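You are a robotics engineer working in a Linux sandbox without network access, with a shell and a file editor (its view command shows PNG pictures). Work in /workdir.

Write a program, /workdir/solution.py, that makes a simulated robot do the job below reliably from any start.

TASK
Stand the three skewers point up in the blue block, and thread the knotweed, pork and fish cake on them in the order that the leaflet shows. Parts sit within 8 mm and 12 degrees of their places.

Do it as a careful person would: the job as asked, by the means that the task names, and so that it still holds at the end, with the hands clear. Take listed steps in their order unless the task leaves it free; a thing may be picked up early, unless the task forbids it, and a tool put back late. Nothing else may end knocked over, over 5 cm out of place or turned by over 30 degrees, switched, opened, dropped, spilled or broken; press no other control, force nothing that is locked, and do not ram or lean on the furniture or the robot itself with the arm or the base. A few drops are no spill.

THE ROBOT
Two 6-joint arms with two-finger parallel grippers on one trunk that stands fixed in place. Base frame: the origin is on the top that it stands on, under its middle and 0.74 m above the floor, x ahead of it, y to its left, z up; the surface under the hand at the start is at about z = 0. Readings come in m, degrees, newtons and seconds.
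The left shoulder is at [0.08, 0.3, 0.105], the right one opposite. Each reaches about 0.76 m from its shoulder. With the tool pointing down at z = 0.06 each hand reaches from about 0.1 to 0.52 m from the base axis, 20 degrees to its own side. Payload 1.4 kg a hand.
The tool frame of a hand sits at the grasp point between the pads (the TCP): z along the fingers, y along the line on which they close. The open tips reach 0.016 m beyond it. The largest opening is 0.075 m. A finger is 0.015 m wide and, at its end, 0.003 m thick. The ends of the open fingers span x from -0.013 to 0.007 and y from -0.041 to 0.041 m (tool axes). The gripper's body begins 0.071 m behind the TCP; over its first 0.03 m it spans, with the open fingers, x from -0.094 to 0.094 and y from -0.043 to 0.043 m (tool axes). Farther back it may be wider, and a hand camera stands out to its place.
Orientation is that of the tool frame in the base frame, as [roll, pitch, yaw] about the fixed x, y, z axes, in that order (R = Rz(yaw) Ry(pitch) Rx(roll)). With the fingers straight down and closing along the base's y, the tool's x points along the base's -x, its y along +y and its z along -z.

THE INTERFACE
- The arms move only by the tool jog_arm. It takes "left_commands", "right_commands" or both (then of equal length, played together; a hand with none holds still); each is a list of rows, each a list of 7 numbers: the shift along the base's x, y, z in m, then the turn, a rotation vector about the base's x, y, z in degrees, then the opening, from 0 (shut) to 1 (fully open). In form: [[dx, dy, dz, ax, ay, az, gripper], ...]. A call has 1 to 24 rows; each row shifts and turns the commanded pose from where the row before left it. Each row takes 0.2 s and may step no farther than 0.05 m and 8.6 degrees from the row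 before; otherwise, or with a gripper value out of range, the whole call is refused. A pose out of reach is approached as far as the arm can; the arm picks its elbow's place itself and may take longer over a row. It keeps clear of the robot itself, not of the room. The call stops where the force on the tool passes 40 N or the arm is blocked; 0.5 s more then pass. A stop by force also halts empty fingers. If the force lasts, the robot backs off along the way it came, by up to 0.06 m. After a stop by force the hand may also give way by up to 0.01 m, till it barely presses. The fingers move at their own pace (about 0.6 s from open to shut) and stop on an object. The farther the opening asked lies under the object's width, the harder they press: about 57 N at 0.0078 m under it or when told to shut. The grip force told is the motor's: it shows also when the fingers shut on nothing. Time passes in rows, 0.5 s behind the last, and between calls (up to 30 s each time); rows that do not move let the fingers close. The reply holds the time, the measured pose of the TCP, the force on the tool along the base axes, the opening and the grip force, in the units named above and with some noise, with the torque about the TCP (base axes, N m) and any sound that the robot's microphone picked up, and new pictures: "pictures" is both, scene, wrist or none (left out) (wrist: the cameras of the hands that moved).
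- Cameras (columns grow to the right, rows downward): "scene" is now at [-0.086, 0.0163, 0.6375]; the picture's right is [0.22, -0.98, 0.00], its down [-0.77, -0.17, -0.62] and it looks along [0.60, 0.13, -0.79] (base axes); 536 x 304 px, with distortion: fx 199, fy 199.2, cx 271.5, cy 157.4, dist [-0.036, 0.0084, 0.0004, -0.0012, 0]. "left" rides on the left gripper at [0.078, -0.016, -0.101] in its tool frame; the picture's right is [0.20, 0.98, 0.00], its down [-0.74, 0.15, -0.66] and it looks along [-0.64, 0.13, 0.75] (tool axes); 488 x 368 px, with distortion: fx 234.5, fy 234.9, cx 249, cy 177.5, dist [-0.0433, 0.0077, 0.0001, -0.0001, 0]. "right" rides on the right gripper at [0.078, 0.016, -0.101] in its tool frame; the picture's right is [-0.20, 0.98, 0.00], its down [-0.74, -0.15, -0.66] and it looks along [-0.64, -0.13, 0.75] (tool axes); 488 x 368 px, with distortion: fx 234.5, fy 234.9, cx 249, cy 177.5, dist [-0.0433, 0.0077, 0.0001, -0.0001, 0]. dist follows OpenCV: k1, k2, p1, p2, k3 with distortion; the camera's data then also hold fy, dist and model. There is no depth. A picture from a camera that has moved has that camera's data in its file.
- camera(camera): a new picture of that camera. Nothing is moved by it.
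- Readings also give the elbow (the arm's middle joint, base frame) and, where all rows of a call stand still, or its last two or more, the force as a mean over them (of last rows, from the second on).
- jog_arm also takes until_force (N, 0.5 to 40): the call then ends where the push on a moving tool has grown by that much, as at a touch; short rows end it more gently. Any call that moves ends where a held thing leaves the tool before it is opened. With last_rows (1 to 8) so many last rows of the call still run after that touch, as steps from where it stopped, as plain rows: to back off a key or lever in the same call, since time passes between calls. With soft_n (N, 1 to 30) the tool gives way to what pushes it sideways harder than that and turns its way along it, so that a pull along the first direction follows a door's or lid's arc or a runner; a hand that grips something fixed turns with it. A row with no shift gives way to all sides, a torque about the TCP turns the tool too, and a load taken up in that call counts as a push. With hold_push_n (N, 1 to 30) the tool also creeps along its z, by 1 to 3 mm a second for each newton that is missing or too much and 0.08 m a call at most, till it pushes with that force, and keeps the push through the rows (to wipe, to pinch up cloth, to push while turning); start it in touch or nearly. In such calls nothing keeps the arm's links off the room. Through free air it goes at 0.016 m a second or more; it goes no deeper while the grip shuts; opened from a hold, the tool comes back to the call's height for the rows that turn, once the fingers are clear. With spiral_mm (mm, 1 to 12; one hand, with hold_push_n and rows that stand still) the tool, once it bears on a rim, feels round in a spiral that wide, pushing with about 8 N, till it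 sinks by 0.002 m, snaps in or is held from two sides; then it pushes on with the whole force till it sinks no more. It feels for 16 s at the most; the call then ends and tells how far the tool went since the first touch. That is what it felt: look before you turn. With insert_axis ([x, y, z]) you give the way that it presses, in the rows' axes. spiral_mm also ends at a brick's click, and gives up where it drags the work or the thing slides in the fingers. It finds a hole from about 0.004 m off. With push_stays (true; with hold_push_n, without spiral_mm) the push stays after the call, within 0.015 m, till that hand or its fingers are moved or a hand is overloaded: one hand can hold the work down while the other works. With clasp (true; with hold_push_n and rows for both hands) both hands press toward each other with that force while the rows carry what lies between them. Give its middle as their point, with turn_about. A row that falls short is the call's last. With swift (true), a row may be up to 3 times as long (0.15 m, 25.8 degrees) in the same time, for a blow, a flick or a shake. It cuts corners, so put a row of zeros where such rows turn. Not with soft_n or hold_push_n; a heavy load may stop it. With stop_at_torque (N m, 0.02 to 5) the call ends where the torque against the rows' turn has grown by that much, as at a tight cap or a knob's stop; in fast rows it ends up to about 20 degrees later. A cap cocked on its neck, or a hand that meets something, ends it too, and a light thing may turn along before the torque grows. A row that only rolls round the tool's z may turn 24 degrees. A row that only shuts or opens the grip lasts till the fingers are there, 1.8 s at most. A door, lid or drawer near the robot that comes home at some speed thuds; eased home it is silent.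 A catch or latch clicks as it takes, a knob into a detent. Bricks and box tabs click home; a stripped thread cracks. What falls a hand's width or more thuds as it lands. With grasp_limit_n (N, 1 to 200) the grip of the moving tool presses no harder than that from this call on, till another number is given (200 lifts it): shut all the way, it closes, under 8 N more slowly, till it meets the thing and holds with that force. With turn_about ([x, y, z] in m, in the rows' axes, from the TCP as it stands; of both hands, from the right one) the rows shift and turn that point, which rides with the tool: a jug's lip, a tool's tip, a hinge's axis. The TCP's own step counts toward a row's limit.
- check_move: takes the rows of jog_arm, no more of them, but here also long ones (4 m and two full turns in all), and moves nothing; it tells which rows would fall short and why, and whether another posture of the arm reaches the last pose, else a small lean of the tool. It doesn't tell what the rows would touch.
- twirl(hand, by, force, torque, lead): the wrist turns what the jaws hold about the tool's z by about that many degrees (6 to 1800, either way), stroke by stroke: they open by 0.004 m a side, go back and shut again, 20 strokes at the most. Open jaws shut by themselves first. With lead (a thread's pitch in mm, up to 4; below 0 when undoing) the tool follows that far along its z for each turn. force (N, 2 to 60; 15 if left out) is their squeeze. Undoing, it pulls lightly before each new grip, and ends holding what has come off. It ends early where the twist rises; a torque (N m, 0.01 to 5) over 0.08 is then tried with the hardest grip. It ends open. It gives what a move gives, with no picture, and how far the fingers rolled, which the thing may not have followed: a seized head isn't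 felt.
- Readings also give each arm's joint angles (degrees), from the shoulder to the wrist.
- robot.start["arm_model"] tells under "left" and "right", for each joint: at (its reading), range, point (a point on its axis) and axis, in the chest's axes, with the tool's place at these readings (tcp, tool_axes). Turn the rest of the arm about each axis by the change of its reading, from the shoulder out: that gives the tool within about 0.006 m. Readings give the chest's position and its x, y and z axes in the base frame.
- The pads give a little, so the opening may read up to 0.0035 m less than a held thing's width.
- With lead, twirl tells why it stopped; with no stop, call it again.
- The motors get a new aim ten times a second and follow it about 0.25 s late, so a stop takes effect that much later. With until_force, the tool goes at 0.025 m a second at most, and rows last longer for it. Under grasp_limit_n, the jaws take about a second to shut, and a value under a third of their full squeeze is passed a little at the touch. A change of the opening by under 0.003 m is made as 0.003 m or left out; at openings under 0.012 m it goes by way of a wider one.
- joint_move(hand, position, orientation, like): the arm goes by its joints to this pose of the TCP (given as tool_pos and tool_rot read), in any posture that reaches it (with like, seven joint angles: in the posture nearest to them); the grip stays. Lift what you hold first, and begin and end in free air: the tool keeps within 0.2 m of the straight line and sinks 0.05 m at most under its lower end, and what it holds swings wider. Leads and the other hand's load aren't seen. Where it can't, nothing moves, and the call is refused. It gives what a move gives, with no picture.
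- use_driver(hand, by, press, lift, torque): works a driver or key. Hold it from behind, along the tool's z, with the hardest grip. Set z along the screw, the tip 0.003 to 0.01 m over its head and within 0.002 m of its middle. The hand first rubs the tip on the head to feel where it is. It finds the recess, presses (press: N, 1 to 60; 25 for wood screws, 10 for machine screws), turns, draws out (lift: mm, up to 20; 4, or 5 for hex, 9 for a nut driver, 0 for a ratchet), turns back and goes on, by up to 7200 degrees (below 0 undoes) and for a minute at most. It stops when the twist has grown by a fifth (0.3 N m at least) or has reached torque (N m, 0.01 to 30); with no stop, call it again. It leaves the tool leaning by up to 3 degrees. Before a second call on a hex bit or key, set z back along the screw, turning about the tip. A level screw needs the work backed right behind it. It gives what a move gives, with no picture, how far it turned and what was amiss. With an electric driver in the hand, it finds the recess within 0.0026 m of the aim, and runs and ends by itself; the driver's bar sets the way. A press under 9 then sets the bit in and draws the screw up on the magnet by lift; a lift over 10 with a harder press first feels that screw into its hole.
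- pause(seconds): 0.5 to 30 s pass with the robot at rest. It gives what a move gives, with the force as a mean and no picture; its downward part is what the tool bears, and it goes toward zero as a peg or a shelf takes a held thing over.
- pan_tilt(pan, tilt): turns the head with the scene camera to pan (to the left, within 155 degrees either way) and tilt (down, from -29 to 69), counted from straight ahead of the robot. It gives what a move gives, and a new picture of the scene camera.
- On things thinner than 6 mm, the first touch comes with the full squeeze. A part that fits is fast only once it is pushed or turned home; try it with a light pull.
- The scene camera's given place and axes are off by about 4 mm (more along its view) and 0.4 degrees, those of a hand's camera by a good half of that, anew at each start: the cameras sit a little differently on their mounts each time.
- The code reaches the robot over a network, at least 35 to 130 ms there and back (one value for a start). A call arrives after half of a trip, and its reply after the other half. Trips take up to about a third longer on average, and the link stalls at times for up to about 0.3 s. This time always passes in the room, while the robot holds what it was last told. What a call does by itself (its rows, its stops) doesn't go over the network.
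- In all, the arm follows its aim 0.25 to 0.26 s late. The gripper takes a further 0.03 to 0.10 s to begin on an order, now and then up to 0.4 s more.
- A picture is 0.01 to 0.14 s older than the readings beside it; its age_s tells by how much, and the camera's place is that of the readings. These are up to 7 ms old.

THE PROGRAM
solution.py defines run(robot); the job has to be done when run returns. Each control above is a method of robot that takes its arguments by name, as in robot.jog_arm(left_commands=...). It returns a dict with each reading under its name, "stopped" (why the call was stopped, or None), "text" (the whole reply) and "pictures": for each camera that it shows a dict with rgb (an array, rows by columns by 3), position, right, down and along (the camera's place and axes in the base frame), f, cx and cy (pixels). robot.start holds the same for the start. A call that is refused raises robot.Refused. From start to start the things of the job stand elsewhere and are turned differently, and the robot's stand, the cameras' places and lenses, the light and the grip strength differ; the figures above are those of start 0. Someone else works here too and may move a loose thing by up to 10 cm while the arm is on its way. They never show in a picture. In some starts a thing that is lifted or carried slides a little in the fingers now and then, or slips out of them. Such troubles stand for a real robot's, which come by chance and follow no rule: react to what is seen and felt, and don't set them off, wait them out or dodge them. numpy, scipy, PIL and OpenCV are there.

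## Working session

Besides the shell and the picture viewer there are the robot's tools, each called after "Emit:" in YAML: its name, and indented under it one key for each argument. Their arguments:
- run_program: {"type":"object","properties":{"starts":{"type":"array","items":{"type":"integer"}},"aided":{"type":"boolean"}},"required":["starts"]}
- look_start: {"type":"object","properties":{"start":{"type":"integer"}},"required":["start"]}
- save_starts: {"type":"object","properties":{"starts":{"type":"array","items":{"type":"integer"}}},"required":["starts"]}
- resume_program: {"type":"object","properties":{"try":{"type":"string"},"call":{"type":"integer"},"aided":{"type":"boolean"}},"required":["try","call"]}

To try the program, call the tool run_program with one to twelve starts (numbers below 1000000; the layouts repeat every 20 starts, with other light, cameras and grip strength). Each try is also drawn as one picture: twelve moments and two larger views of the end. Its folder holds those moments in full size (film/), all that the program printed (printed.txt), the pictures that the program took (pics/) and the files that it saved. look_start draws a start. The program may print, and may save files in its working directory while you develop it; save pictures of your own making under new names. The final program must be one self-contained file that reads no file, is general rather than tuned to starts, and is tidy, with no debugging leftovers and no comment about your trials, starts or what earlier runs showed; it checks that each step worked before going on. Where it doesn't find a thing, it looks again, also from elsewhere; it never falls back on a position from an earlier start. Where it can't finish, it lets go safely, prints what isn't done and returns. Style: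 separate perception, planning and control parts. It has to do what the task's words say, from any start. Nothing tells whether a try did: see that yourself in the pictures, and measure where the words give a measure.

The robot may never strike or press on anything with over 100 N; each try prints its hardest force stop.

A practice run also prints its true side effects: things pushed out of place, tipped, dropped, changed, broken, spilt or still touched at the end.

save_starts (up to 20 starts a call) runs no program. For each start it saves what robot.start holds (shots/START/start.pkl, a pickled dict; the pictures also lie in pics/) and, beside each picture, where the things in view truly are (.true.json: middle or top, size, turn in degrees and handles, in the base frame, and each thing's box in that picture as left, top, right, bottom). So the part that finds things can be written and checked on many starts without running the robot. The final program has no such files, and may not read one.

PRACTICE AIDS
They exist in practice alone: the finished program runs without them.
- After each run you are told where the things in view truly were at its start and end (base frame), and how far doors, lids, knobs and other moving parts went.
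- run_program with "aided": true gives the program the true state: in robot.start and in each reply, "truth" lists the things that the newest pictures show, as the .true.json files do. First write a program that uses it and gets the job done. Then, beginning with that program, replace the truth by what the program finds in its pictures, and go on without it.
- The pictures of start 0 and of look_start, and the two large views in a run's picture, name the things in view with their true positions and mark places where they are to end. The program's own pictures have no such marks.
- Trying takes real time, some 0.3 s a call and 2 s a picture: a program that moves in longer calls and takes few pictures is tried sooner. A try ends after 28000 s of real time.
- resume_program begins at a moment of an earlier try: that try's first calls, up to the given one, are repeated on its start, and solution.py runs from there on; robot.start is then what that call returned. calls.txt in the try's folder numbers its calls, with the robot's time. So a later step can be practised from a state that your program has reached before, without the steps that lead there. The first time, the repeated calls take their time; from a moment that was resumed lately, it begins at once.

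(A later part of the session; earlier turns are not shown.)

```bash
cd /workdir; cat dev/src/50_job.py; cat dev/wrap.py
```

```text
class Job:
    """The steps of the job. Each checks its result and raises Setback if that is wrong."""

    ATTEMPTS = 3
    RING_GRIP, SKEWER_GRIP = 3, 200

    def __init__(self, robot):
        self.link = Link(robot)
        self.hands = {side: Hand(self.link, side) for side in SIDES}
        self.world = World(self.hands)
        self.calibrated = False

    # Looking and travelling

    def shoot(self, camera):
        return self.world.picture(camera, self.link.call("camera", camera=camera)["pictures"][camera])

    def look(self, hand):
        picture = self.shoot(hand.side)
        missing = self.world.track(picture)
        if self.calibrated:
            self.world.survey.settle()
            if missing:
                raise Setback(f"the {missing[0]} is not where it was")
        return picture

    def travel(self, hand, pose, margin=0.025):
        try:
            route = transit_space(self.world, hand).route(hand.q, hand.model.backward(pose), margin)
        except Setback:
            other = self.world.other(hand)
            if other.resting:
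                raise
            self.rest(other)
            route = transit_space(self.world, hand).route(hand.q, hand.model.backward(pose), margin)
        hand.expect_free(hand.follow(route[1:], 0.025))

    def make_way(self, hand, poses):
        """Sends the other arm to its side if it is near where this one is to go."""
        other = self.world.other(hand)
        near = Space(hand, arm_obstacles(other, other.q, other.opening), FULL_OPENING).gaps(poses)
        if near.min() < 0.03:
            self.rest(other)

    def rest(self, hand):
        if not hand.resting:
            space = transit_space(self.world, hand)
            route = space.route(hand.q, hand.model.backward(rest_pose(self.world, hand)), 0.035)
            hand.expect_free(hand.follow(route[1:], 0.025))
            hand.resting = True

    def open_to_look(self, hand):
        """Opens an empty hand wide, so that its camera sees between the fingers."""
        if not self.world.held(hand) and hand.jaws < FULL_OPENING:
            hand.set_jaws(FULL_OPENING)

    def view(self, hand, points, distance, direction, tried=()):
        self.open_to_look(hand)
        self.travel(hand, plan_view(self.world, hand, points, distance, direction, tried))
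        return self.look(hand)

    # Taking stock

    def overview(self):
        """Finds the large things with the head's camera; gives its picture and the moved boxes."""
        for pan, tilt in ((0, 55), (15, 50), (-15, 60)):
            picture = self.world.picture("scene", self.link.call("pan_tilt", pan=pan, tilt=tilt)["pictures"]["scene"])
            try:
                self.world.find_card(picture)
                moved = [kind for kind in BOXES if self.world.find_box(picture, kind)]
            except Setback as setback:
                complaint = setback
            else:
                self.world.track(picture)
                return picture, moved
        raise complaint

    def calibrate(self, hand, count):
        """Looks at block and holder from postures that differ much, to learn the arm's errors."""
        used = []
        for i in range(count):
            target = (2 * self.world.carrier("block") + self.world.carrier("holder"))[:3, 3] / 3 + 0.03 * UP
            margin = 0.048 if i < 2 else 0.032
            poses, _ = viewpoints(self.world, hand, target, [0.2, 0.25, 0.3], margin)
            postures = hand.model.backward(poses)
            novelty = [length((postures - q) * [2, 1, 1, 1, 1.5, 0.7]) for q in used]
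            best = (np.min(novelty, 0) if used else -Space.span(postures, hand.q)).argmax()
            used.append(postures[best])
            self.travel(hand, poses[best], margin - 0.005)
            self.look(hand)
        self.rest(hand)

    def read_order(self):
        world, tried = self.world, []
        for side in ("right", "left") * 2:
            hand = self.hands[side]
            self.rest(world.other(hand))
            face = (world.card @ CARD_FACE)[:3, 2]
            picture = self.view(hand, drawn_rings(world.card), 0.25, -face, tried)
            order = world.read_card(picture)
            if order:
                towards_left = world.carrier("block")[1, 0] > 0
                world.stacks = [Stack(wanted) for wanted in (order[::-1] if towards_left else order)]
                return
            tried.append(picture.eye)
        raise Setback("the leaflet could not be read")

    def scan_tray(self, name, middle):
        """Finds the rings round a point, and the tray that they are in."""
        world, hand = self.world, self.hands["left" if middle[1] > 0 else "right"]
        pictures = []
        for shift in (0.02, -0.02):
            points = middle + np.c_[circle(0.07), np.zeros(12)] + (shift, 0, 0)
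            pictures.append(self.view(hand, points, 0.27, (0.25, 0, -1)))
            world.note_rings(pictures[-1])
            near = [t.local[:3, 3] for t in world.loose(*RING_SIZE) if length(t.local[:3, 3] - middle) < 0.13]
            middle = np.mean(near, 0) if len(near) > 2 else middle
        world.trays[name] = find_tray(pictures, middle)

    def set_out(self):
        """Finds everything, learns the arms' errors and reads the leaflet."""
        world = self.world
        self.overview()
        world.things = [Thing("skewer", "holder", on_table(k * SLOT_PITCH["holder"], 0, np.pi / 2)
                              @ frame(origin=UP * SLOT_FLOOR["holder"])) for k in (-1, 0, 1)]
        for hand in self.hands.values():
            self.rest(hand)
        scene, _ = self.overview()
        for hand in self.hands.values():
            self.calibrate(hand, 6)
        self.calibrated = True
        self.read_order()
        for kind in HEAP_KINDS:
            self.scan_tray(kind, find_heap(scene, kind))
        for hand in self.hands.values():
            self.rest(hand)

    def take_stock(self):
        """After a setback: draws the arms back and finds again what may have moved."""
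        world = self.world
        for hand in self.hands.values():
            self.check_grip(hand)
        for hand in sorted(self.hands.values(), key=lambda hand: -hand.pose[2, 3]):
            self.rest(hand)
        scene, moved = self.overview()
        for hand in self.hands.values():
            self.open_to_look(hand)
            if not world.held(hand):
                self.calibrate(hand, 1 + len(moved))
        for kind in HEAP_KINDS:
            self.scan_tray(kind, world.trays[kind][:3, 3])

    # Taking and carrying

    def check_grip(self, hand):
        """Tells whether the hand still holds its thing, and forgets a thing that is gone."""
        thing = self.world.held(hand)
        if thing:
            width = 2 * (SKEWER_RADIUS if thing.kind == "skewer" else RING_SIZE[thing.kind][0])
            if max(0.55 * width - 0.001, 0.001) < hand.opening < width + 0.003:
                return True
            self.world.things.remove(thing)
        return False

    def insist_on_grip(self, hand):
        if not self.check_grip(hand):
            raise Setback("the fingers have lost their load")

    def approach(self, pick):
        """Brings the open hand over a thing and looks at it."""
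        hand = pick.hand
        goal = self.world.pose(pick.thing) @ pick.grasp
        self.make_way(hand, np.array([goal, shifted(goal, UP * pick.lift)]))
        hand.set_jaws(pick.opening)
        self.travel(hand, shifted(goal, UP * pick.lift))
        return self.look(hand)

    def grasp(self, pick, goal, force):
        hand, thing = pick.hand, pick.thing
        pose = self.world.pose(thing)
        hand.settle(shifted(goal, UP * (pick.lift - 0.012)))
        hand.expect_free(hand.slide(goal, 0.008))
        hand.settle(goal, PAD, 0.001, 2)
        hand.set_jaws(0, grasp_limit_n=force)
        self.world.put(thing, hand.side, pose)
        thing.local[1, 3] -= apply(thing.local, inverse(thing.local)[2, 3] * UP)[1]
        if not self.check_grip(hand):
            hand.set_jaws(pick.opening)
        hand.slide(shifted(hand.pose, UP * pick.lift), 0.006)
        self.insist_on_grip(hand)

    def post_watcher(self, hand, poses, points):
        """Places the other hand so that its camera sees this one's work; gives it, or None."""
        other = self.world.other(hand)
        try:
            self.open_to_look(other)
            pose = plan_watch(self.world, other, poses, points)
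        except Setback:
            self.rest(other)
            return None
        self.travel(other, pose)
        return other

    def look_at_work(self, hand, watcher):
        pictures = [self.look(eye) for eye in (hand, watcher) if eye]
        self.insist_on_grip(hand)
        if self.world.note_held(pictures, hand) < 0.3:
            raise Setback(f"the {self.world.held(hand).kind} is not to be seen in the fingers")
        return pictures

    def holding(self):
        return next((hand for hand in self.hands.values() if self.world.held(hand)), None)

    # The skewers

    def fetch_skewer(self, slots):
        pick = plan_skewer_pick(self.world, slots)
        picture = self.approach(pick)
        if self.world.note_standing([picture], pick.thing) < 0.25:
            raise Setback("a skewer is not where it was")
        self.grasp(pick, self.world.pose(pick.thing) @ pick.grasp, self.SKEWER_GRIP)
        return pick.hand

    def plant(self, hand, box, slots):
        """Stands the held skewer in one of a box's slots; gives that slot."""
        world, skewer, top = self.world, self.world.held(hand), BOX_SIZE[box][2]
        slot, way = plan_planting(world, hand, skewer, box, slots)

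        def tool_at(height):
            return slot_poses(world, box, slot, height)[way] @ inverse(skewer.local)

        def foot():
            return apply(inverse(slot_poses(world, box, slot, top)[way]), world.pose(skewer)[:3, 3])

        points = apply(slot_poses(world, box, slot, top)[way], np.outer([0, 0.015, 0.03, 0.06], UP))
        watcher = self.post_watcher(hand, np.array([tool_at(top + 0.015), tool_at(top - 0.03)]), points)
        self.travel(hand, tool_at(top + 0.025))
        hand.slide(tool_at(top + 0.012))
        for _ in range(4):
            for height in (0.006, 0.004, 0.004, 0.004):
                self.look_at_work(hand, watcher)
                if length(foot()[:2]) < 0.0006 and foot()[2] < 0.006:
                    break
                hand.settle(tool_at(top + height), skewer.local[:3, 3], 0.0004)
            hand.slide(tool_at(top - 0.007), 0.002)
            self.look_at_work(hand, watcher)
            if foot()[2] > -0.002:
                hand.feel_for_hole()
                self.look_at_work(hand, watcher)
            if foot()[2] < -0.002:
                break
            hand.slide(shifted(hand.pose, 0.015 * UP))
        else:
            raise Setback("the skewer does not find its slot")
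        for _ in range(3):
            hand.slide(tool_at(SLOT_FLOOR[box] - 0.003), 0.004)
            self.look_at_work(hand, watcher)
            if foot()[2] < SLOT_FLOOR[box] - top + 0.004:
                break
        else:
            raise Setback("the skewer does not go down its slot")
        hand.set_jaws(SKEWER_OPENING)
        world.put(skewer, box, slot_poses(world, box, slot, SLOT_FLOOR[box])[way])
        world.survey.loosen(box, [0.0005, 0.0005, 0.3 * DEG])
        hand.slide(shifted(hand.pose, UP * (SKEWER_LENGTH + 0.045 - hand.pose[2, 3])))
        if world.note_standing([self.look(eye) for eye in (hand, watcher) if eye], skewer) < 0.25:
            world.things.remove(skewer)
            raise Setback("the skewer does not stand in its slot")
        return slot

    def stand_skewer(self):
        stacks = self.world.stacks
        slots = [i for i, stack in enumerate(stacks) if not stack.skewer]
        hand = self.holding() or self.fetch_skewer(slots)
        skewer = self.world.held(hand)
        stacks[self.plant(hand, "block", slots)].skewer = skewer

    # The rings

    def fetch_ring(self, stack, kind):
        world = self.world
        for _ in range(4):
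            pick = plan_ring_pick(world, stack, kind)
            before = world.pose(pick.thing)
            goal = before @ pick.grasp
            if not world.note_rings(self.approach(pick)):
                after = world.pose(pick.thing)
                swing = 0 if abs(after[2, 2]) > 0.7 else wrap(heading(after[:3, 2]) - heading(before[:3, 2]), np.pi)
                goal = nudged(before, np.r_[swing * UP, (after - before)[:3, 3]]) @ pick.grasp
                self.grasp(pick, goal, self.RING_GRIP)
                return pick.hand
        raise Setback("the rings keep changing places")

    def thread_ring(self, stack):
        world, kind = self.world, stack.wanted[len(stack.rings)]
        hand = self.holding() or self.fetch_ring(stack, kind)
        ring = world.held(hand)

        def plan():
            return best_of([plan_threading(world, hand, stack, kind, inverse(ring.local))],
                           f"the {kind} cannot be threaded as it is held")

        way = plan()
        centre = apply(way.over @ ring.local, np.zeros(3))
        points = np.vstack([centre + np.c_[circle(RING_SIZE[kind][0], 6), np.full(6, -0.008)],
                            apply(world.pose(stack.skewer), np.outer([0.125, 0.135, 0.145, 0.15], UP))])
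        watcher = self.post_watcher(hand, np.array([way.over, way.down]), points)
        self.travel(hand, shifted(way.over, 0.012 * UP))
        hand.slide(way.over)
        for _ in range(5):
            if world.note_standing(self.look_at_work(hand, watcher), stack.skewer) < 0.25:
                raise Setback("the skewer is not to be seen")
            way = plan()
            error = twist_between(world.pose(ring), way.over @ ring.local)
            if length(error[3:5]) < 0.0015 and length(error[:3]) < 4 * DEG:
                break
            if length(error[:3]) > 15 * DEG:
                self.travel(hand, shifted(way.over, 0.012 * UP))
            hand.settle(way.over, ring.local[:3, 3])
        else:
            raise Setback(f"the {kind} does not come to rest over the point")
        hand.slide(way.down, 0.004)
        self.look_at_work(hand, watcher)
        place = apply(inverse(world.pose(stack.skewer)), world.pose(ring)[:3, 3])
        if length(place[:2]) > 0.007 or place[2] > SKEWER_LENGTH - 0.005:
            hand.slide(way.over, 0.006)
            raise Setback(f"the {kind} has missed the point")
        hand.set_jaws(2 * RING_SIZE[kind][0] + RING_RELEASE)
        world.things.remove(ring)
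        hand.slide(shifted(way.over, 0.012 * UP), 0.008)
        pose, match = world.ring_match([self.look(eye) for eye in (hand, watcher) if eye], stack, kind)
        if match < 0.2:
            raise Setback(f"the {kind} is not on its stack")
        world.things.append(ring)
        world.put(ring, "block", pose)
        stack.rings.append(ring)

    # The whole job

    def attempt(self, step, *arguments):
        for attempt in range(self.ATTEMPTS):
            try:
                if attempt and step != self.set_out:
                    self.take_stock()
                return step(*arguments)
            except Setback as setback:
                print(f"Setback: {setback}.")
                complaint = setback
        raise complaint

    def carry_out(self):
        self.attempt(self.set_out)
        for _ in self.world.stacks:
            self.attempt(self.stand_skewer)
        for _, stack in itertools.product(range(LAYERS), self.world.stacks):
            self.attempt(self.thread_ring, stack)
        for hand in self.hands.values():
            self.rest(hand)


def run(robot):
    job = Job(robot)
    try:
        job.carry_out()
        print("Done.")
    except Setback as setback:
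        print(f"Not done: {setback}.")
"""Development wrapper: logs calls, fits and steps."""
import sys,pickle,time,traceback,os,gzip
sys.path.insert(0,'/workdir/dev')
import sol
from sol import *
np.set_printoptions(precision=1,suppress=True,linewidth=200)
class Rec:
    def __init__(s,robot): s.robot=robot;s.start=robot.start;s.Refused=robot.Refused;s.log=[];s.t=0
    def __getattr__(s,n):
        def f(**a):
            t=time.time();r=getattr(s.robot,n)(**a);s.t+=time.time()-t;s.log.append((n,a,r))
            if r.get('stopped'): note('STOP',r['stopped'])
            return r
        return f
F=None;REC=None;JOB=None;FITS=[]
def note(*a):
    print(f'[{len(REC.log)}]',*a,file=F,flush=True)
def mm(T): return np.r_[T[:3,3]*1000]
def hook(cls,name,after=None,before=None):
    old=getattr(cls,name,None)
    if old is None: return
    def f(*a,**k):
        if before: before(*a,**k)
        r=old(*a,**k)
        if after: after(r,*a,**k)
        return r
    setattr(cls,name,f)
def keep(tag,pics,solid,pose,m):
    FITS.append((len(REC.log),tag,[(p.camera,np.clip(p.rgb,0,255).astype(np.uint8),p.pose,p.focus,p.centre,p.cover.astype(np.float16)) for p in pics],solid,pose,m))
def tl(T): return 'tilt %.0f az %.0f'%(np.degrees(np.arccos(-T[2,2])),np.degrees(heading(-T[:3,0])))
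def held_after(m,w,pics,hand):
    t=w.held(hand);P=w.pose(t);B=inverse(w.carrier('block'))@P;keep('held',pics,t.kind,P,m)
    note('  held',t.kind,'m %.2f'%m,'tool',mm(t.local),'ang %.1f'%np.degrees(np.arctan2(t.local[0,2],-t.local[2,2])),'block',mm(B),'lean',np.degrees(B[:2,2]),'spin %.1f'%np.degrees(wrap(heading(B[:3,0]),np.pi)) if t.kind=='skewer' else '','F',hand.read('wrist_force'),'op',hand.opening)
def standing_after(m,w,pics,sk):
    keep('stand',pics,'skewer',w.pose(sk),m);note('  stand m %.2f'%m,'tip',apply(sk.local,[0,0,.15])*1000)
def install():
    hook(World,'note_held',held_after);hook(World,'note_standing',standing_after)
    hook(World,'ring_match',lambda r,w,pics,st,k:(keep('stack',pics,k,*r),note('  stack',k,'m %.2f'%r[1],mm(inverse(w.carrier('block'))@r[0]))))
    hook(World,'note_rings',lambda r,w,p,*a:r and note('  rings changed',*[f'{t.kind[0]}{"S" if abs(t.local[2,2])>.7 else "L"}{t.local[0,3]*1000:.0f},{t.local[1,3]*1000:.0f}:{t.match*100:.0f}' for t in w.loose(*RING_SIZE)]))
    hook(World,'read_card',lambda r,w,p:note('card',r and [''.join(k[0] for k in s) for s in r]))
    hook(Survey,'add',lambda r,s,p,h:r and note('  astray',p.camera,r))
    hook(Job,'approach',before=lambda j,p:note('PICK',p.hand.side,p.thing.kind,mm(j.world.pose(p.thing)),tl(j.world.pose(p.thing)@p.grasp),'rating %.4f'%p.rating,'open',round(p.opening,3)))
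    hook(Job,'grasp',lambda r,j,p,*a:note('  grasped',p.hand.opening,p.hand.read('grasp_force')))
    hook(Job,'post_watcher',lambda r,j,h,poses,pts:note('  watcher',r and mm(r.pose),r and tl(r.pose),'worker',tl(poses[0]),'down to %.0f'%(poses[1][2,3]*1000)))
    hook(Job,'take_stock',before=lambda j:note('TAKE STOCK'))
    hook(Hand,'feel_for_hole',before=lambda h:note('  SPIRAL'))
    hook(Job,'__init__',lambda r,j,robot:globals().update(JOB=j))
    def pr(*a): note('PRINT',*a);print(f'[{len(REC.log)}]',*a)
    sol.print=pr
def run(robot):
    global F,REC
    F=open('notes.txt','w');REC=Rec(robot);install();t=time.time();c=time.process_time()
    try: sol.run(REC)
    except Exception: traceback.print_exc(file=F);print(traceback.format_exc()[-700:])
    finally:
        print('wall %.0f sim %.0f cpu %.0f calls %d pics %d'%(time.time()-t,REC.t,time.process_time()-c,len(REC.log),sum(len(r.get('pictures',())) for _,_,r in REC.log)))
        pickle.dump((REC.start,REC.log),open('log.pkl','wb'));pickle.dump(FITS,open('fits.pkl','wb'));F.close()
```

```bash
cd /workdir; ls; ls runs 2>/dev/null | head -40; ls tries 2>/dev/null; cat dev/ed.py dev/replay.py dev/build.py; cat dev/fv.py dev/pv.py
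```

```text
dev
pics
runs
shots
solution.py
start0
tmp
002_start1
003_start0
004_start8
005_start0
005_start12
005_start14
005_start3
006_start1
006_start2
007_start1
008_start2
009_start2
010_start2
011_start2
012_start0
012_start1
012_start3
012_start4
012_start5
012_start6
012_start7
012_start9
import glob
def sub(old,new,cnt=1):
    hits=[f for f in sorted(glob.glob('/workdir/dev/src/*.py')) if old in open(f).read()]
    assert len(hits)==1 and (open(hits[0]).read().count(old)==cnt),(hits,old[:70])
    s=open(hits[0]).read();open(hits[0],'w').write(s.replace(old,new))
def fn(name,new,cls=None):
    """replace a function or method by name"""
    import ast
    for f in sorted(glob.glob('/workdir/dev/src/*.py')):
        s=open(f).read();t=ast.parse(s)
        body=t.body if cls is None else next((n.body for n in t.body if isinstance(n,ast.ClassDef) and n.name==cls),[])
        for n in body:
            if isinstance(n,(ast.FunctionDef,ast.ClassDef)) and n.name==name:
                L=s.split('\n');a=min([n.lineno]+[d.lineno for d in n.decorator_list])-1;b=n.end_lineno
                if not new:
                    while b<len(L)-1 and not L[b].strip(): b+=1
                L[a:b]=new.strip('\n').split('\n') if new else []
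                open(f,'w').write('\n'.join(L));return
    raise KeyError(name)
"""Replays a run's log through the current code (as far as the calls agree)."""
import sys,pickle,glob,os,time
os.environ['OPENBLAS_NUM_THREADS']='1'
sys.path.insert(0,'/workdir/dev')
import numpy as np
class End(BaseException): pass
class Fake:
    class Refused(Exception): pass
    def __init__(s,run,upto=None,strict=False):
        d=glob.glob(f'/workdir/runs/{run}*')[0];s.start,s.log=pickle.load(open(d+'/log.pkl','rb'));s.i=0;s.upto=upto or len(s.log);s.dir=d
    def __getattr__(s,n):
        def f(**a):
            if s.i>=s.upto: raise End('end')
            m,b,r=s.log[s.i]
            if m!=n or set(a)!=set(b) or (n=='camera' and a!=b): raise End(f'diverged at {s.i+1}: {n} {list(a)} vs {m} {list(b)}')
            s.i+=1;return r
        return f
def replay(run,upto=None,quiet=False,setup=None):
    import wrap,sol
    fk=Fake(run,upto);wrap.F=open(os.devnull,'w') if quiet else sys.stdout;wrap.REC=wrap.Rec(fk)
    if not getattr(wrap,'done',0): wrap.install();wrap.done=1;sol.print=lambda *a:wrap.note('PRINT',*a)
    if setup: setup(wrap,sol)
    try: sol.run(wrap.REC)
    except End as e: print(e)
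    except Exception:
        import traceback;print(traceback.format_exc()[-900:])
    return wrap.JOB,fk
if __name__=='__main__':
    replay(sys.argv[1],int(sys.argv[2]) if len(sys.argv)>2 else None)
import glob,sys
s='\n\n'.join(open(f).read().rstrip('\n')+'\n' for f in sorted(glob.glob('/workdir/dev/src/*.py')))
open('/workdir/dev/sol.py','w').write(s)
if len(sys.argv)>1: open('/workdir/solution.py','w').write(s)
"""fv.py run call... : zoomed fits"""
import sys,pickle,glob
sys.path.insert(0,'/workdir/dev')
from sol import *
from mont import mont
def pic(t):
    p=Picture.__new__(Picture);p.camera,rgb,p.pose,p.focus,p.centre,cover=t;p.rgb=rgb.astype(np.float32);p.cover=cover.astype(np.float32);p.size=np.array(rgb.shape[1::-1]);p.likeness={}
    smooth=cv2.GaussianBlur(p.rgb,(0,0),.7);r,g,b=np.moveaxis(np.log(smooth+6),-1,0);p.light,w,l=smooth.mean(-1),r-b,g-(r+b)/2
    grey=(p.light>70)&(smooth.max(-1)<245)&(abs(w-.08)<.33)&(abs(l)<.12);p.warm=w-np.median(w[grey]);p.lush=l-np.median(l[grey]);p.tones=np.log(cv2.GaussianBlur(p.rgb,(0,0),.5)+25)
    return p
def zoom(p,centre,solids=(),half=(30,30),k=4,text=''):
    c=np.round(p.project(centre)).astype(int);M=np.array([[-k,0,k*(c[0]+half[0])],[0,-k,k*(c[1]+half[1])]],float)
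    im=np.clip(cv2.warpAffine(p.rgb,M,(2*k*half[0],2*k*half[1]),flags=cv2.INTER_CUBIC),0,255).astype(np.uint8)[...,::-1].copy()
    for so,po in solids:
        _,n,loc,*_=so.outline((inverse(p.pose)@po)[None])
        for u,v in zip(p.flatten(loc),p.shows(loc)): cv2.circle(im,tuple(((M@[*u,1])*16).astype(int)),18,(0,255,255) if v else (255,0,255),-1,cv2.LINE_AA,4)
    cv2.putText(im,text,(3,14),0,.45,(0,0,255),1);return im
if __name__=='__main__':
  ims=[];tag='held'
  for arg in sys.argv[1:]:
    if '_' in arg: F=pickle.load(open(glob.glob(f'/workdir/runs/{arg}')[0]+'/fits.pkl','rb'));run=arg;continue
    if arg.isalpha(): tag=arg;continue
    a,_,b=arg.partition('-')
    for n,t,ps,kind,pose,m in F:
        if int(a)<=n<=int(b or a) and t==tag:
            for p in ps: ims.append(zoom(pic(p),apply(pose,[0,0,(.015 if t=='held' else .135)*(kind=='skewer')]),[(SOLIDS[kind],pose)],text='%s %d %s %.2f'%(run[-2:],n,p[0],m)))
  mont(ims,'/workdir/tmp/m.png',6,1)
"""pv.py run call... : hand pictures of a run near the fingers, flipped; prints truth"""
import sys,pickle,glob,cv2,numpy as np
sys.path.insert(0,'/workdir/dev')
from mont import mont
ims=[]
for arg in sys.argv[1:]:
    if '_' in arg: s,L=pickle.load(open(glob.glob(f'/workdir/runs/{arg}')[0]+'/log.pkl','rb'));run=arg;continue
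    a,_,b=arg.partition('-')
    for i in range(int(a),int(b or a)+1):
        for c,d in L[i-1][2].get('pictures',{}).items():
            im=d['rgb'][...,::-1]
            if c!='scene': im=im[::-1,::-1][110:,70:420]
            im=im.copy();cv2.putText(im,f'{run[-2:]} {i} {c}',(3,14),0,.5,(0,255,255),1);ims.append(im)
mont(ims,'/workdir/tmp/m.png',4,1.1)
```

View /workdir/start0/pics/000_scene.png

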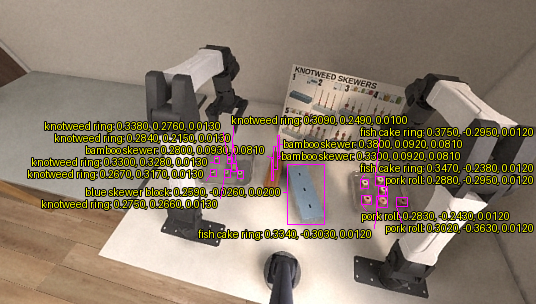

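```bash
cd /workdir; ls runs/012_start5; sed -n 1,75p runs/012_start5/notes.txt | cut -c1-220; grep -h STOP runs/012*/notes.txt | cut -c1-260
```

```text
calls.txt
film
film.png
fits.pkl
log.pkl
notes.txt
pics
printed.txt
solution.py
[34] card ['pkpk', 'kfkp', 'fkfk']
[36]   rings changed kS300,271:70 kS365,265:66 kS360,212:66 kL331,156:57 kL325,225:55 kL280,161:52
[40]   rings changed kS301,271:69 kS366,265:66 kS361,212:66 kL331,156:57 kL325,225:55 kL280,161:53 pS276,-300:73 pS276,-352:69 pS276,-404:69 fS340,-300:64 fS340,-353:63 fS330,-403:61
[44] PICK right skewer [337.9  31.1   6. ] tilt 25 az 2 rating 0.0286 open 0.026
[47]   stand m 0.77 tip [ -4.   -1.  156.1]
[52]   grasped 0.0025 59.0
[53]   watcher [260.6  45.2  76.1] tilt 60 az -55 worker tilt 25 az 96 down to 120
[57]   held skewer m 0.67 tool [42.5  0.7 98.4] ang -25.0 block [60.5 -2.1 55.3] lean [0.2 0.2] spin -0.9 F [1.2, 1.0, -0.4] op 0.0025
[63]   held skewer m 0.65 tool [42.3  0.1 99.7] ang -24.5 block [62.1 -0.5 44.2] lean [-0.2 -0.2] spin -0.6 F [-1.0, -1.1, -0.8] op 0.0025
[66]   held skewer m 0.65 tool [42.6  0.6 99.7] ang -24.7 block [64.   0.5 41.1] lean [-0.5 -0.3] spin -0.7 F [0.6, 0.6, 5.2] op 0.0025
[66]   SPIRAL
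[69]   held skewer m 0.60 tool [ 42.8  -0.6 100.2] ang -23.6 block [66.1  3.5 39.8] lean [-1.9 -2.6] spin -1.9 F [-1.1, -2.8, 6.6] op 0.0025
[72]   held skewer m 0.64 tool [ 42.6   0.2 100. ] ang -24.1 block [61.6  0.5 38.7] lean [ 0.4 -0.9] spin -1.3 F [-0.3, -0.1, -1.1] op 0.0025
[78]   held skewer m 0.64 tool [ 42.7   0.1 100.5] ang -24.4 block [60.5 -0.2 43.8] lean [0.1 0.5] spin 0.1 F [-0.2, 0.3, -0.4] op 0.0025
[84]   held skewer m 0.65 tool [ 42.5   0.4 101.7] ang -23.9 block [61.3  0.4 42.3] lean [ 0.3 -0.7] spin -0.9 F [3.1, 1.3, 0.7] op 0.0025
[90]   held skewer m 0.66 tool [42.9  0.1 99.6] ang -24.9 block [62.  -1.1 45.4] lean [-0.1  1.1] spin -0.3 F [-0.5, -0.1, -1.4] op 0.0025
[96]   held skewer m 0.61 tool [ 41.    0.3 101.2] ang -23.7 block [61.6  2.4 34.4] lean [ 0.2 -1.5] spin -0.6 F [1.3, 1.2, 0.4] op 0.0025
[99]   held skewer m 0.56 tool [ 41.5   0.5 102.2] ang -23.2 block [62.3  2.5 10. ] lean [ 0.3 -1.3] spin -1.5 F [1.0, 0.3, 1.6] op 0.0025
[103]   stand m 0.70 tip [ 62.2  -0.1 159.1]
[103] PICK right skewer [288.2  29.6   6. ] tilt 25 az 17 rating 0.0310 open 0.026
[107]   stand m 0.77 tip [-52.9  -0.5 156.2]
[115]   grasped 0.0025 58.7
[116]   watcher [184.6  34.6  73.1] tilt 59 az -13 worker tilt 25 az 111 down to 118
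[120]   held skewer m 0.64 tool [41.3  0.4 98. ] ang -24.2 block [-1.7 -0.9 53. ] lean [ 0.3 -0.4] spin -0.2 F [0.5, 0.7, -0.1] op 0.0025
[126]   held skewer m 0.66 tool [42.3  0.5 97.6] ang -24.5 block [ 0.  -1.4 45.4] lean [0.1 0.5] spin -0.9 F [-0.8, -0.4, -0.1] op 0.0025
[132]   held skewer m 0.64 tool [41.6  0.4 98. ] ang -24.0 block [ 0.1  1.1 43.7] lean [ 0.1 -0.5] spin 0.4 F [0.0, 0.6, -0.2] op 0.0025
[138]   held skewer m 0.67 tool [42.1  0.2 97.8] ang -24.3 block [ 1.   0.4 44.2] lean [-0.2  0.2] spin -0.3 F [0.0, 0.6, 0.2] op 0.0025
[145]   held skewer m 0.61 tool [39.7  0.  99.2] ang -22.0 block [-0.1  3.1 34.5] lean [ 0.5 -2.5] spin 0.2 F [0.3, -0.2, -0.4] op 0.0025
[148]   held skewer m 0.52 tool [ 37.1   0.8 102.3] ang -18.4 block [-1.7  6.3  7.4] lean [ 1.8 -4.4] spin -0.8 F [0.0, 0.2, 3.8] op 0.0025
[152]   stand m 0.69 tip [  0.1   5.1 158.6]
[152] PICK right skewer [388.1  32.8   6. ] tilt 25 az 17 rating 0.0309 open 0.026
[156]   stand m 0.78 tip [ 45.2  -1.2 156. ]
[163]   grasped 0.0025 59.1
[164]   watcher [147.3  29.1 111.7] tilt 50 az -15 worker tilt 26 az 111 down to 122
[168]   held skewer m 0.69 tool [ 45.8   0.4 101. ] ang -25.6 block [-63.8  -1.   52.5] lean [0.6 0.5] spin 0.6 F [0.8, -0.1, 0.0] op 0.0025
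[174]   held skewer m 0.68 tool [ 45.7   0.3 101.2] ang -24.6 block [-61.2   0.5  47.1] lean [ 0.1 -1.1] spin 0.6 F [-1.5, 0.0, -2.0] op 0.0025
[180]   held skewer m 0.68 tool [46.5  0.2 99.8] ang -26.3 block [-62.6  -2.1  44.3] lean [-0.1  1.9] spin -0.9 F [-0.2, -1.3, 0.2] op 0.0025
[186]   held skewer m 0.66 tool [46.5  0.1 99.6] ang -26.2 block [-62.   -1.8  43.7] lean [0.1 0.2] spin -0.5 F [-0.2, -0.6, -0.7] op 0.0025
[193]   held skewer m 0.62 tool [47.1  0.3 99.1] ang -26.9 block [-62.6  -0.8  33. ] lean [-0.2  0.6] spin -0.1 F [0.0, 1.3, 0.3] op 0.0025
[196]   held skewer m 0.57 tool [ 45.3  -0.4 101.2] ang -25.0 block [-62.3   2.8   9.6] lean [-0.  -1.7] spin 0.0 F [1.4, 0.1, 6.8] op 0.0025
[200]   stand m 0.77 tip [-62.2  -1.2 158.8]
[200] PICK right fish cake [ 340.2 -299.6   12. ] tilt 30 az 80 rating 0.0177 open 0.035
[212]   grasped 0.0223 3.8
[213]   watcher [157.6   3.3 270.8] tilt 40 az -54 worker tilt 30 az 80 down to 87
[217]   held fish cake m 0.55 tool [-3.4 -1.2 11.7] ang -30.3 block [-62.   -0.1 178.7] lean [ 1.5 -0.1]  F [0.5, 0.9, 0.9] op 0.0223
[217]   stand m 0.72 tip [-62.   -2.1 158.9]
[221]   held fish cake m 0.51 tool [-4.1 -1.3 12.7] ang -29.2 block [-61.4  -1.4 179. ] lean [-0.9 -2.1]  F [0.8, -0.5, -0.1] op 0.0223
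[221]   stand m 0.71 tip [-62.   -2.5 158.6]
[226]   held fish cake m 0.57 tool [-4.  -1.  12.6] ang -30.5 block [-62.5  -2.7 180. ] lean [-0.1  0.2]  F [0.4, 0.9, 0.7] op 0.0223
[226]   stand m 0.71 tip [-62.1  -2.6 158.9]
[230]   held fish cake m 0.63 tool [-2.  -1.1 10.5] ang -34.7 block [-62.   -3.3  81. ] lean [-0.1  3.3]  F [0.2, -0.2, 1.6] op 0.0223
[234]   stack fish cake m 0.78 [-62.2  -1.   51.5]
[234] PICK left knotweed [360.6 212.2  13. ] tilt 30 az 60 rating 0.0173 open 0.03
[246]   grasped 0.0164 6.4
[248]   watcher [ 192.  -187.6  251.2] tilt 50 az 46 worker tilt 32 az -48 down to 88
[252]   held knotweed m 0.68 tool [-3.  -0.5  9.5] ang -28.3 block [  1.2   3.3 183.7] lean [-0.6  4.2]  F [0.2, -0.6, 0.6] op 0.0164
[252]   stand m 0.75 tip [  0.6   4.2 158.9]
[258]   held knotweed m 0.67 tool [-2.9 -0.3 10. ] ang -34.2 block [  0.2   4.9 179.6] lean [ 5.  -2.2]  F [0.5, -0.3, 0.1] op 0.0164
[258]   stand m 0.73 tip [  0.8   4.2 158.7]
[264]   held knotweed m 0.65 tool [-2.7 -0.3  9.9] ang -31.2 block [  0.9   4.6 181.5] lean [-1.4  4.5]  F [-0.7, 0.9, -0.9] op 0.0164
[264]   stand m 0.76 tip [  0.7   4.1 158.7]
[268]   held knotweed m 0.50 tool [-2.5 -0.4 10.3] ang -35.3 block [ 2.8  2.5 81.6] lean [ 0.4 -2.1]  F [-0.8, 0.8, -0.2] op 0.0164
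[272]   stack knotweed m 0.45 [ 2.1  1.3 51.8]
[272] PICK right pork [ 275.9 -300.3   12. ] tilt 30 az -30 rating 0.0171 open 0.039
[275]   rings changed kS300,274:68 kS365,267:64 kL331,156:57 kL324,226:65 kL280,161:53 pS276,-298:66 pS275,-350:67 pS274,-400:65 fS337,-350:68 fS329,-402:58 fL321,-392:47
[275] PICK right pork [ 275.6 -298.3   12. ] tilt 30 az -30 rating 0.0179 open 0.039
[287]   grasped 0.0202 5.9
[289]   watcher [256.1  -2.5 268.7] tilt 40 az -40 worker tilt 30 az 66 down to 89
[293]   held pork m 0.62 tool [-1.5 -0.9 11.4] ang -28.7 block [ 64.5   0.8 179.3] lean [ 1.5 -2.3]  F [-0.3, 1.3, 1.0] op 0.0202
[293]   stand m 0.71 tip [ 62.5  -0.2 159.3]
[299]   held pork m 0.53 tool [-1.6 -0.5 11.1] ang -24.1 block [ 62.3   0.7 179.4] lean [-0.9 -5. ]  F [-1.3, -2.2, -1.2] op 0.0202
[299]   stand m 0.69 tip [ 62.1  -0.  159.4]
[305]   held pork m 0.62 tool [-1.4  0.1 10.2] ang -33.1 block [ 60.8  -0.1 181. ] lean [8.  2.7]  F [-2.8, -2.5, -3.2] op 0.0202
[305]   stand m 0.74 tip [ 62.7  -0.8 159. ]
[312]   held pork m 0.54 tool [-1.9  0.1 11.3] ang -22.8 block [ 62.1  -0.1 179.3] lean [ -1.5 -10.7]  F [0.0, -0.1, -1.8] op 0.0202
[130] STOP stopped in row 4 (left hand): it sank and bears again, or is held from two sides; the commanded pose is now the measured one
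```

```bash
cd /workdir; cat start0/pics/000_scene.true.json 2>/dev/null | head -60; ls start0 start0/pics shots/0 shots/0/pics
```

```text
shots/0:
pics
start.pkl

shots/0/pics:
000_left.json
000_left.png
000_left.true.json
000_right.json
000_right.png
000_right.true.json
000_scene.json
000_scene.png
000_scene.true.json

start0:
pics

start0/pics:
000_left.json
000_left.png
000_right.json
000_right.png
000_scene.json
000_scene.png
```

```bash
cd /workdir; python3 -c "
import json;d=json.load(open('shots/0/pics/000_scene.true.json'))
print(d if not isinstance(d,list) else '\n'.join(str(x) for x in d[:20]))" | cut -c1-300; cat runs/012_start7/printed.txt | cut -c1-400 | tail -20; cat runs/012_start5/printed.txt | cut -c1-400 | tail; grep -h "STOP" runs/012_start7/notes.txt runs/012_start4/notes.txt| cut -c1-300
```

```text
{'time_s': 0.0, 'things': [{'name': 'blue skewer block', 'centre': [0.259, -0.026, 0.02], 'size': [0.2, 0.072, 0.04], 'yaw': 24.0, 'tilt': 0, 'foot_top_z': [0.0, 0.04], 'box': [287, 164, 324, 224]}, {'name': 'bamboo skewer', 'centre': [0.28, 0.093, 0.081], 'size': [0.01, 0.004, 0.15], 'yaw': -90.0, 
[255] Setback: the fingers have lost their load.
[469] Setback: the fish cake cannot be threaded as it is held.
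[484] Setback: the fish cake cannot be threaded as it is held.
[498] Setback: the fish cake cannot be threaded as it is held.
[498] Not done: the fish cake cannot be threaded as it is held.
wall 1350 sim 1282 cpu 69 calls 498 pics 164
[321] Setback: the pork does not come to rest over the point.
[365] Setback: the pork does not come to rest over the point.
[448] Setback: the knotweed does not come to rest over the point.
[493] Setback: the fingers have lost their load.
[751] Done.
wall 2215 sim 2122 cpu 94 calls 751 pics 248
```

```bash
cd /workdir; python3 - <<'E'
import pickle
s,L=pickle.load(open('runs/012_start7/log.pkl','rb'))
import re
seen=set()
for i,(n,a,r) in enumerate(L):
    t=r['text']
    first=t.split('\n')[0]
    k=re.sub(r'[-\d.]+','#',first)[:80]
    if k not in seen:
        seen.add(k);print(i+1,n,first[:400])
print([k for k in L[50][2].keys()])
E
```

```text
1 pan_tilt time_s: 1.3
6 camera taken
['stopped', 'text', 'time_s', 'left_tool_pos', 'left_tool_rot', 'left_wrist_force', 'left_ft_torque', 'left_opening', 'left_grasp_force', 'left_joint angles', 'left_elbow', 'right_tool_pos', 'right_tool_rot', 'right_wrist_force', 'right_ft_torque', 'right_opening', 'right_grasp_force', 'right_joint angles', 'right_elbow', "left joints allow a turn about the tool's z of", 'chest position', 'chest axes', 'head pan, tilt', 'truth', 'pictures']
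```

```bash
cd /workdir; python3 - <<'E'
import pickle,glob,re
seen={}
for d in sorted(glob.glob('runs/012*')):
    s,L=pickle.load(open(d+'/log.pkl','rb'))
    for i,(n,a,r) in enumerate(L):
        for line in r['text'].split('\n'):
            k=re.sub(r'[-\d.]+','#',line)
            k=re.sub(r'left|right','S',k)[:70]
            if k not in seen:
                seen[k]=1;print(d[-6:],i+1,n,line[:330])
E
```

```text
start0 1 pan_tilt time_s: 1.3
start0 1 pan_tilt left_tool_pos: [0.3976, 0.2968, 0.1257]
start0 1 pan_tilt left_tool_rot: [-179.8, -1.2, -180.0]
start0 1 pan_tilt left_wrist_force: [0.0, 0.7, 0.4]
start0 1 pan_tilt left_ft_torque: [0.04, 0.04, -0.03]
start0 1 pan_tilt left_opening: 0.0751
start0 1 pan_tilt left_grasp_force: 0.0
start0 1 pan_tilt left_joint angles: [0.4, 26.0, 0.0, 72.7, 82.6, 89.8, 0.4]
start0 1 pan_tilt left_elbow: [0.196, 0.2988, 0.342]
start0 1 pan_tilt chest position: [-0.0, 0.0001, 0.1051]
start0 1 pan_tilt chest axes: [[1.0, 0.0, 0.0], [0.0, 1.0, 0.0], [0.0, 0.0, 1.0]]
start0 1 pan_tilt head pan, tilt: [0.0, 55.0]
start0 2 jog_arm left joints allow a turn about the tool's z of: [110.0, -150.0]
start0 6 camera taken
start0 45 jog_arm left_mean force: [0.34, -0.44, -0.27]
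start0 84 jog_arm the left tool went since the first touch: [-0.0001, -0.0003, -0.0002]
start0 204 jog_arm right hand out of reach, approached as far as the arm can: row 8 (row 8: the arm would meet the robot's body; short by 0.024 m and 5.0 degrees)
start1 130 jog_arm stopped in row 4 (left hand): it sank and bears again, or is held from two sides; the commanded pose is now the measured one
start4 35 jog_arm right hand out of reach, approached as far as the arm can: row 3 (row 3: joint 4 at its end (1 is at the shoulder); short by 0.005 m and 3.0 degrees)
```

```bash
cd /workdir; grep -n "def find_tray" -A24 tmp/sol012.py | tail -8; python3 - <<'E'
import pickle,numpy as np
s,L=pickle.load(open('runs/012_start0/log.pkl','rb'))
for i in range(202,210):
    n,a,r=L[i-1]
    if n=='jog_arm' and 'right_commands' in a:
        prev=[x[2] for x in L[:i-1] if 'right_tool_pos' in x[2]][-1]
        print(i,len(a['right_commands']),np.round(np.sum(a['right_commands'],0)[:3],4),np.round(np.subtract(r['right_tool_pos'],prev['right_tool_pos']),4),r['stopped'],[l for l in r['text'].split('\n') if 'reach' in l])
E
```

```text
714-
715-
716-def drawn_rings(card):
717-    """Where the leaflet draws the rings of the finished stacks, stack by stack from below."""
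718-    spots = DRAWN_STACKS[:, None] + np.arange(LAYERS)[:, None] * DRAWN_RING_STEP
719-    return apply(card @ CARD_FACE, spots.reshape(-1, 3))
720-
721-
203 2 [0. 0. 0.] [ 0.     -0.0005  0.0002] None []
204 22 [ 0.2097 -0.1683 -0.0823] [ 0.0737 -0.0977 -0.0421] None ["right hand out of reach, approached as far as the arm can: row 8 (row 8: the arm would meet the robot's body; short by 0.024 m and 5.0 degrees)"]
206 2 [0. 0. 0.] [ 0.0002 -0.0009 -0.0003] None []
207 13 [ 0.1357 -0.0696 -0.0404] [ 0.132  -0.0709 -0.0413] None []
209 3 [ 0.0037 -0.0003 -0.011 ] [ 0.0064  0.     -0.0084] None []
```

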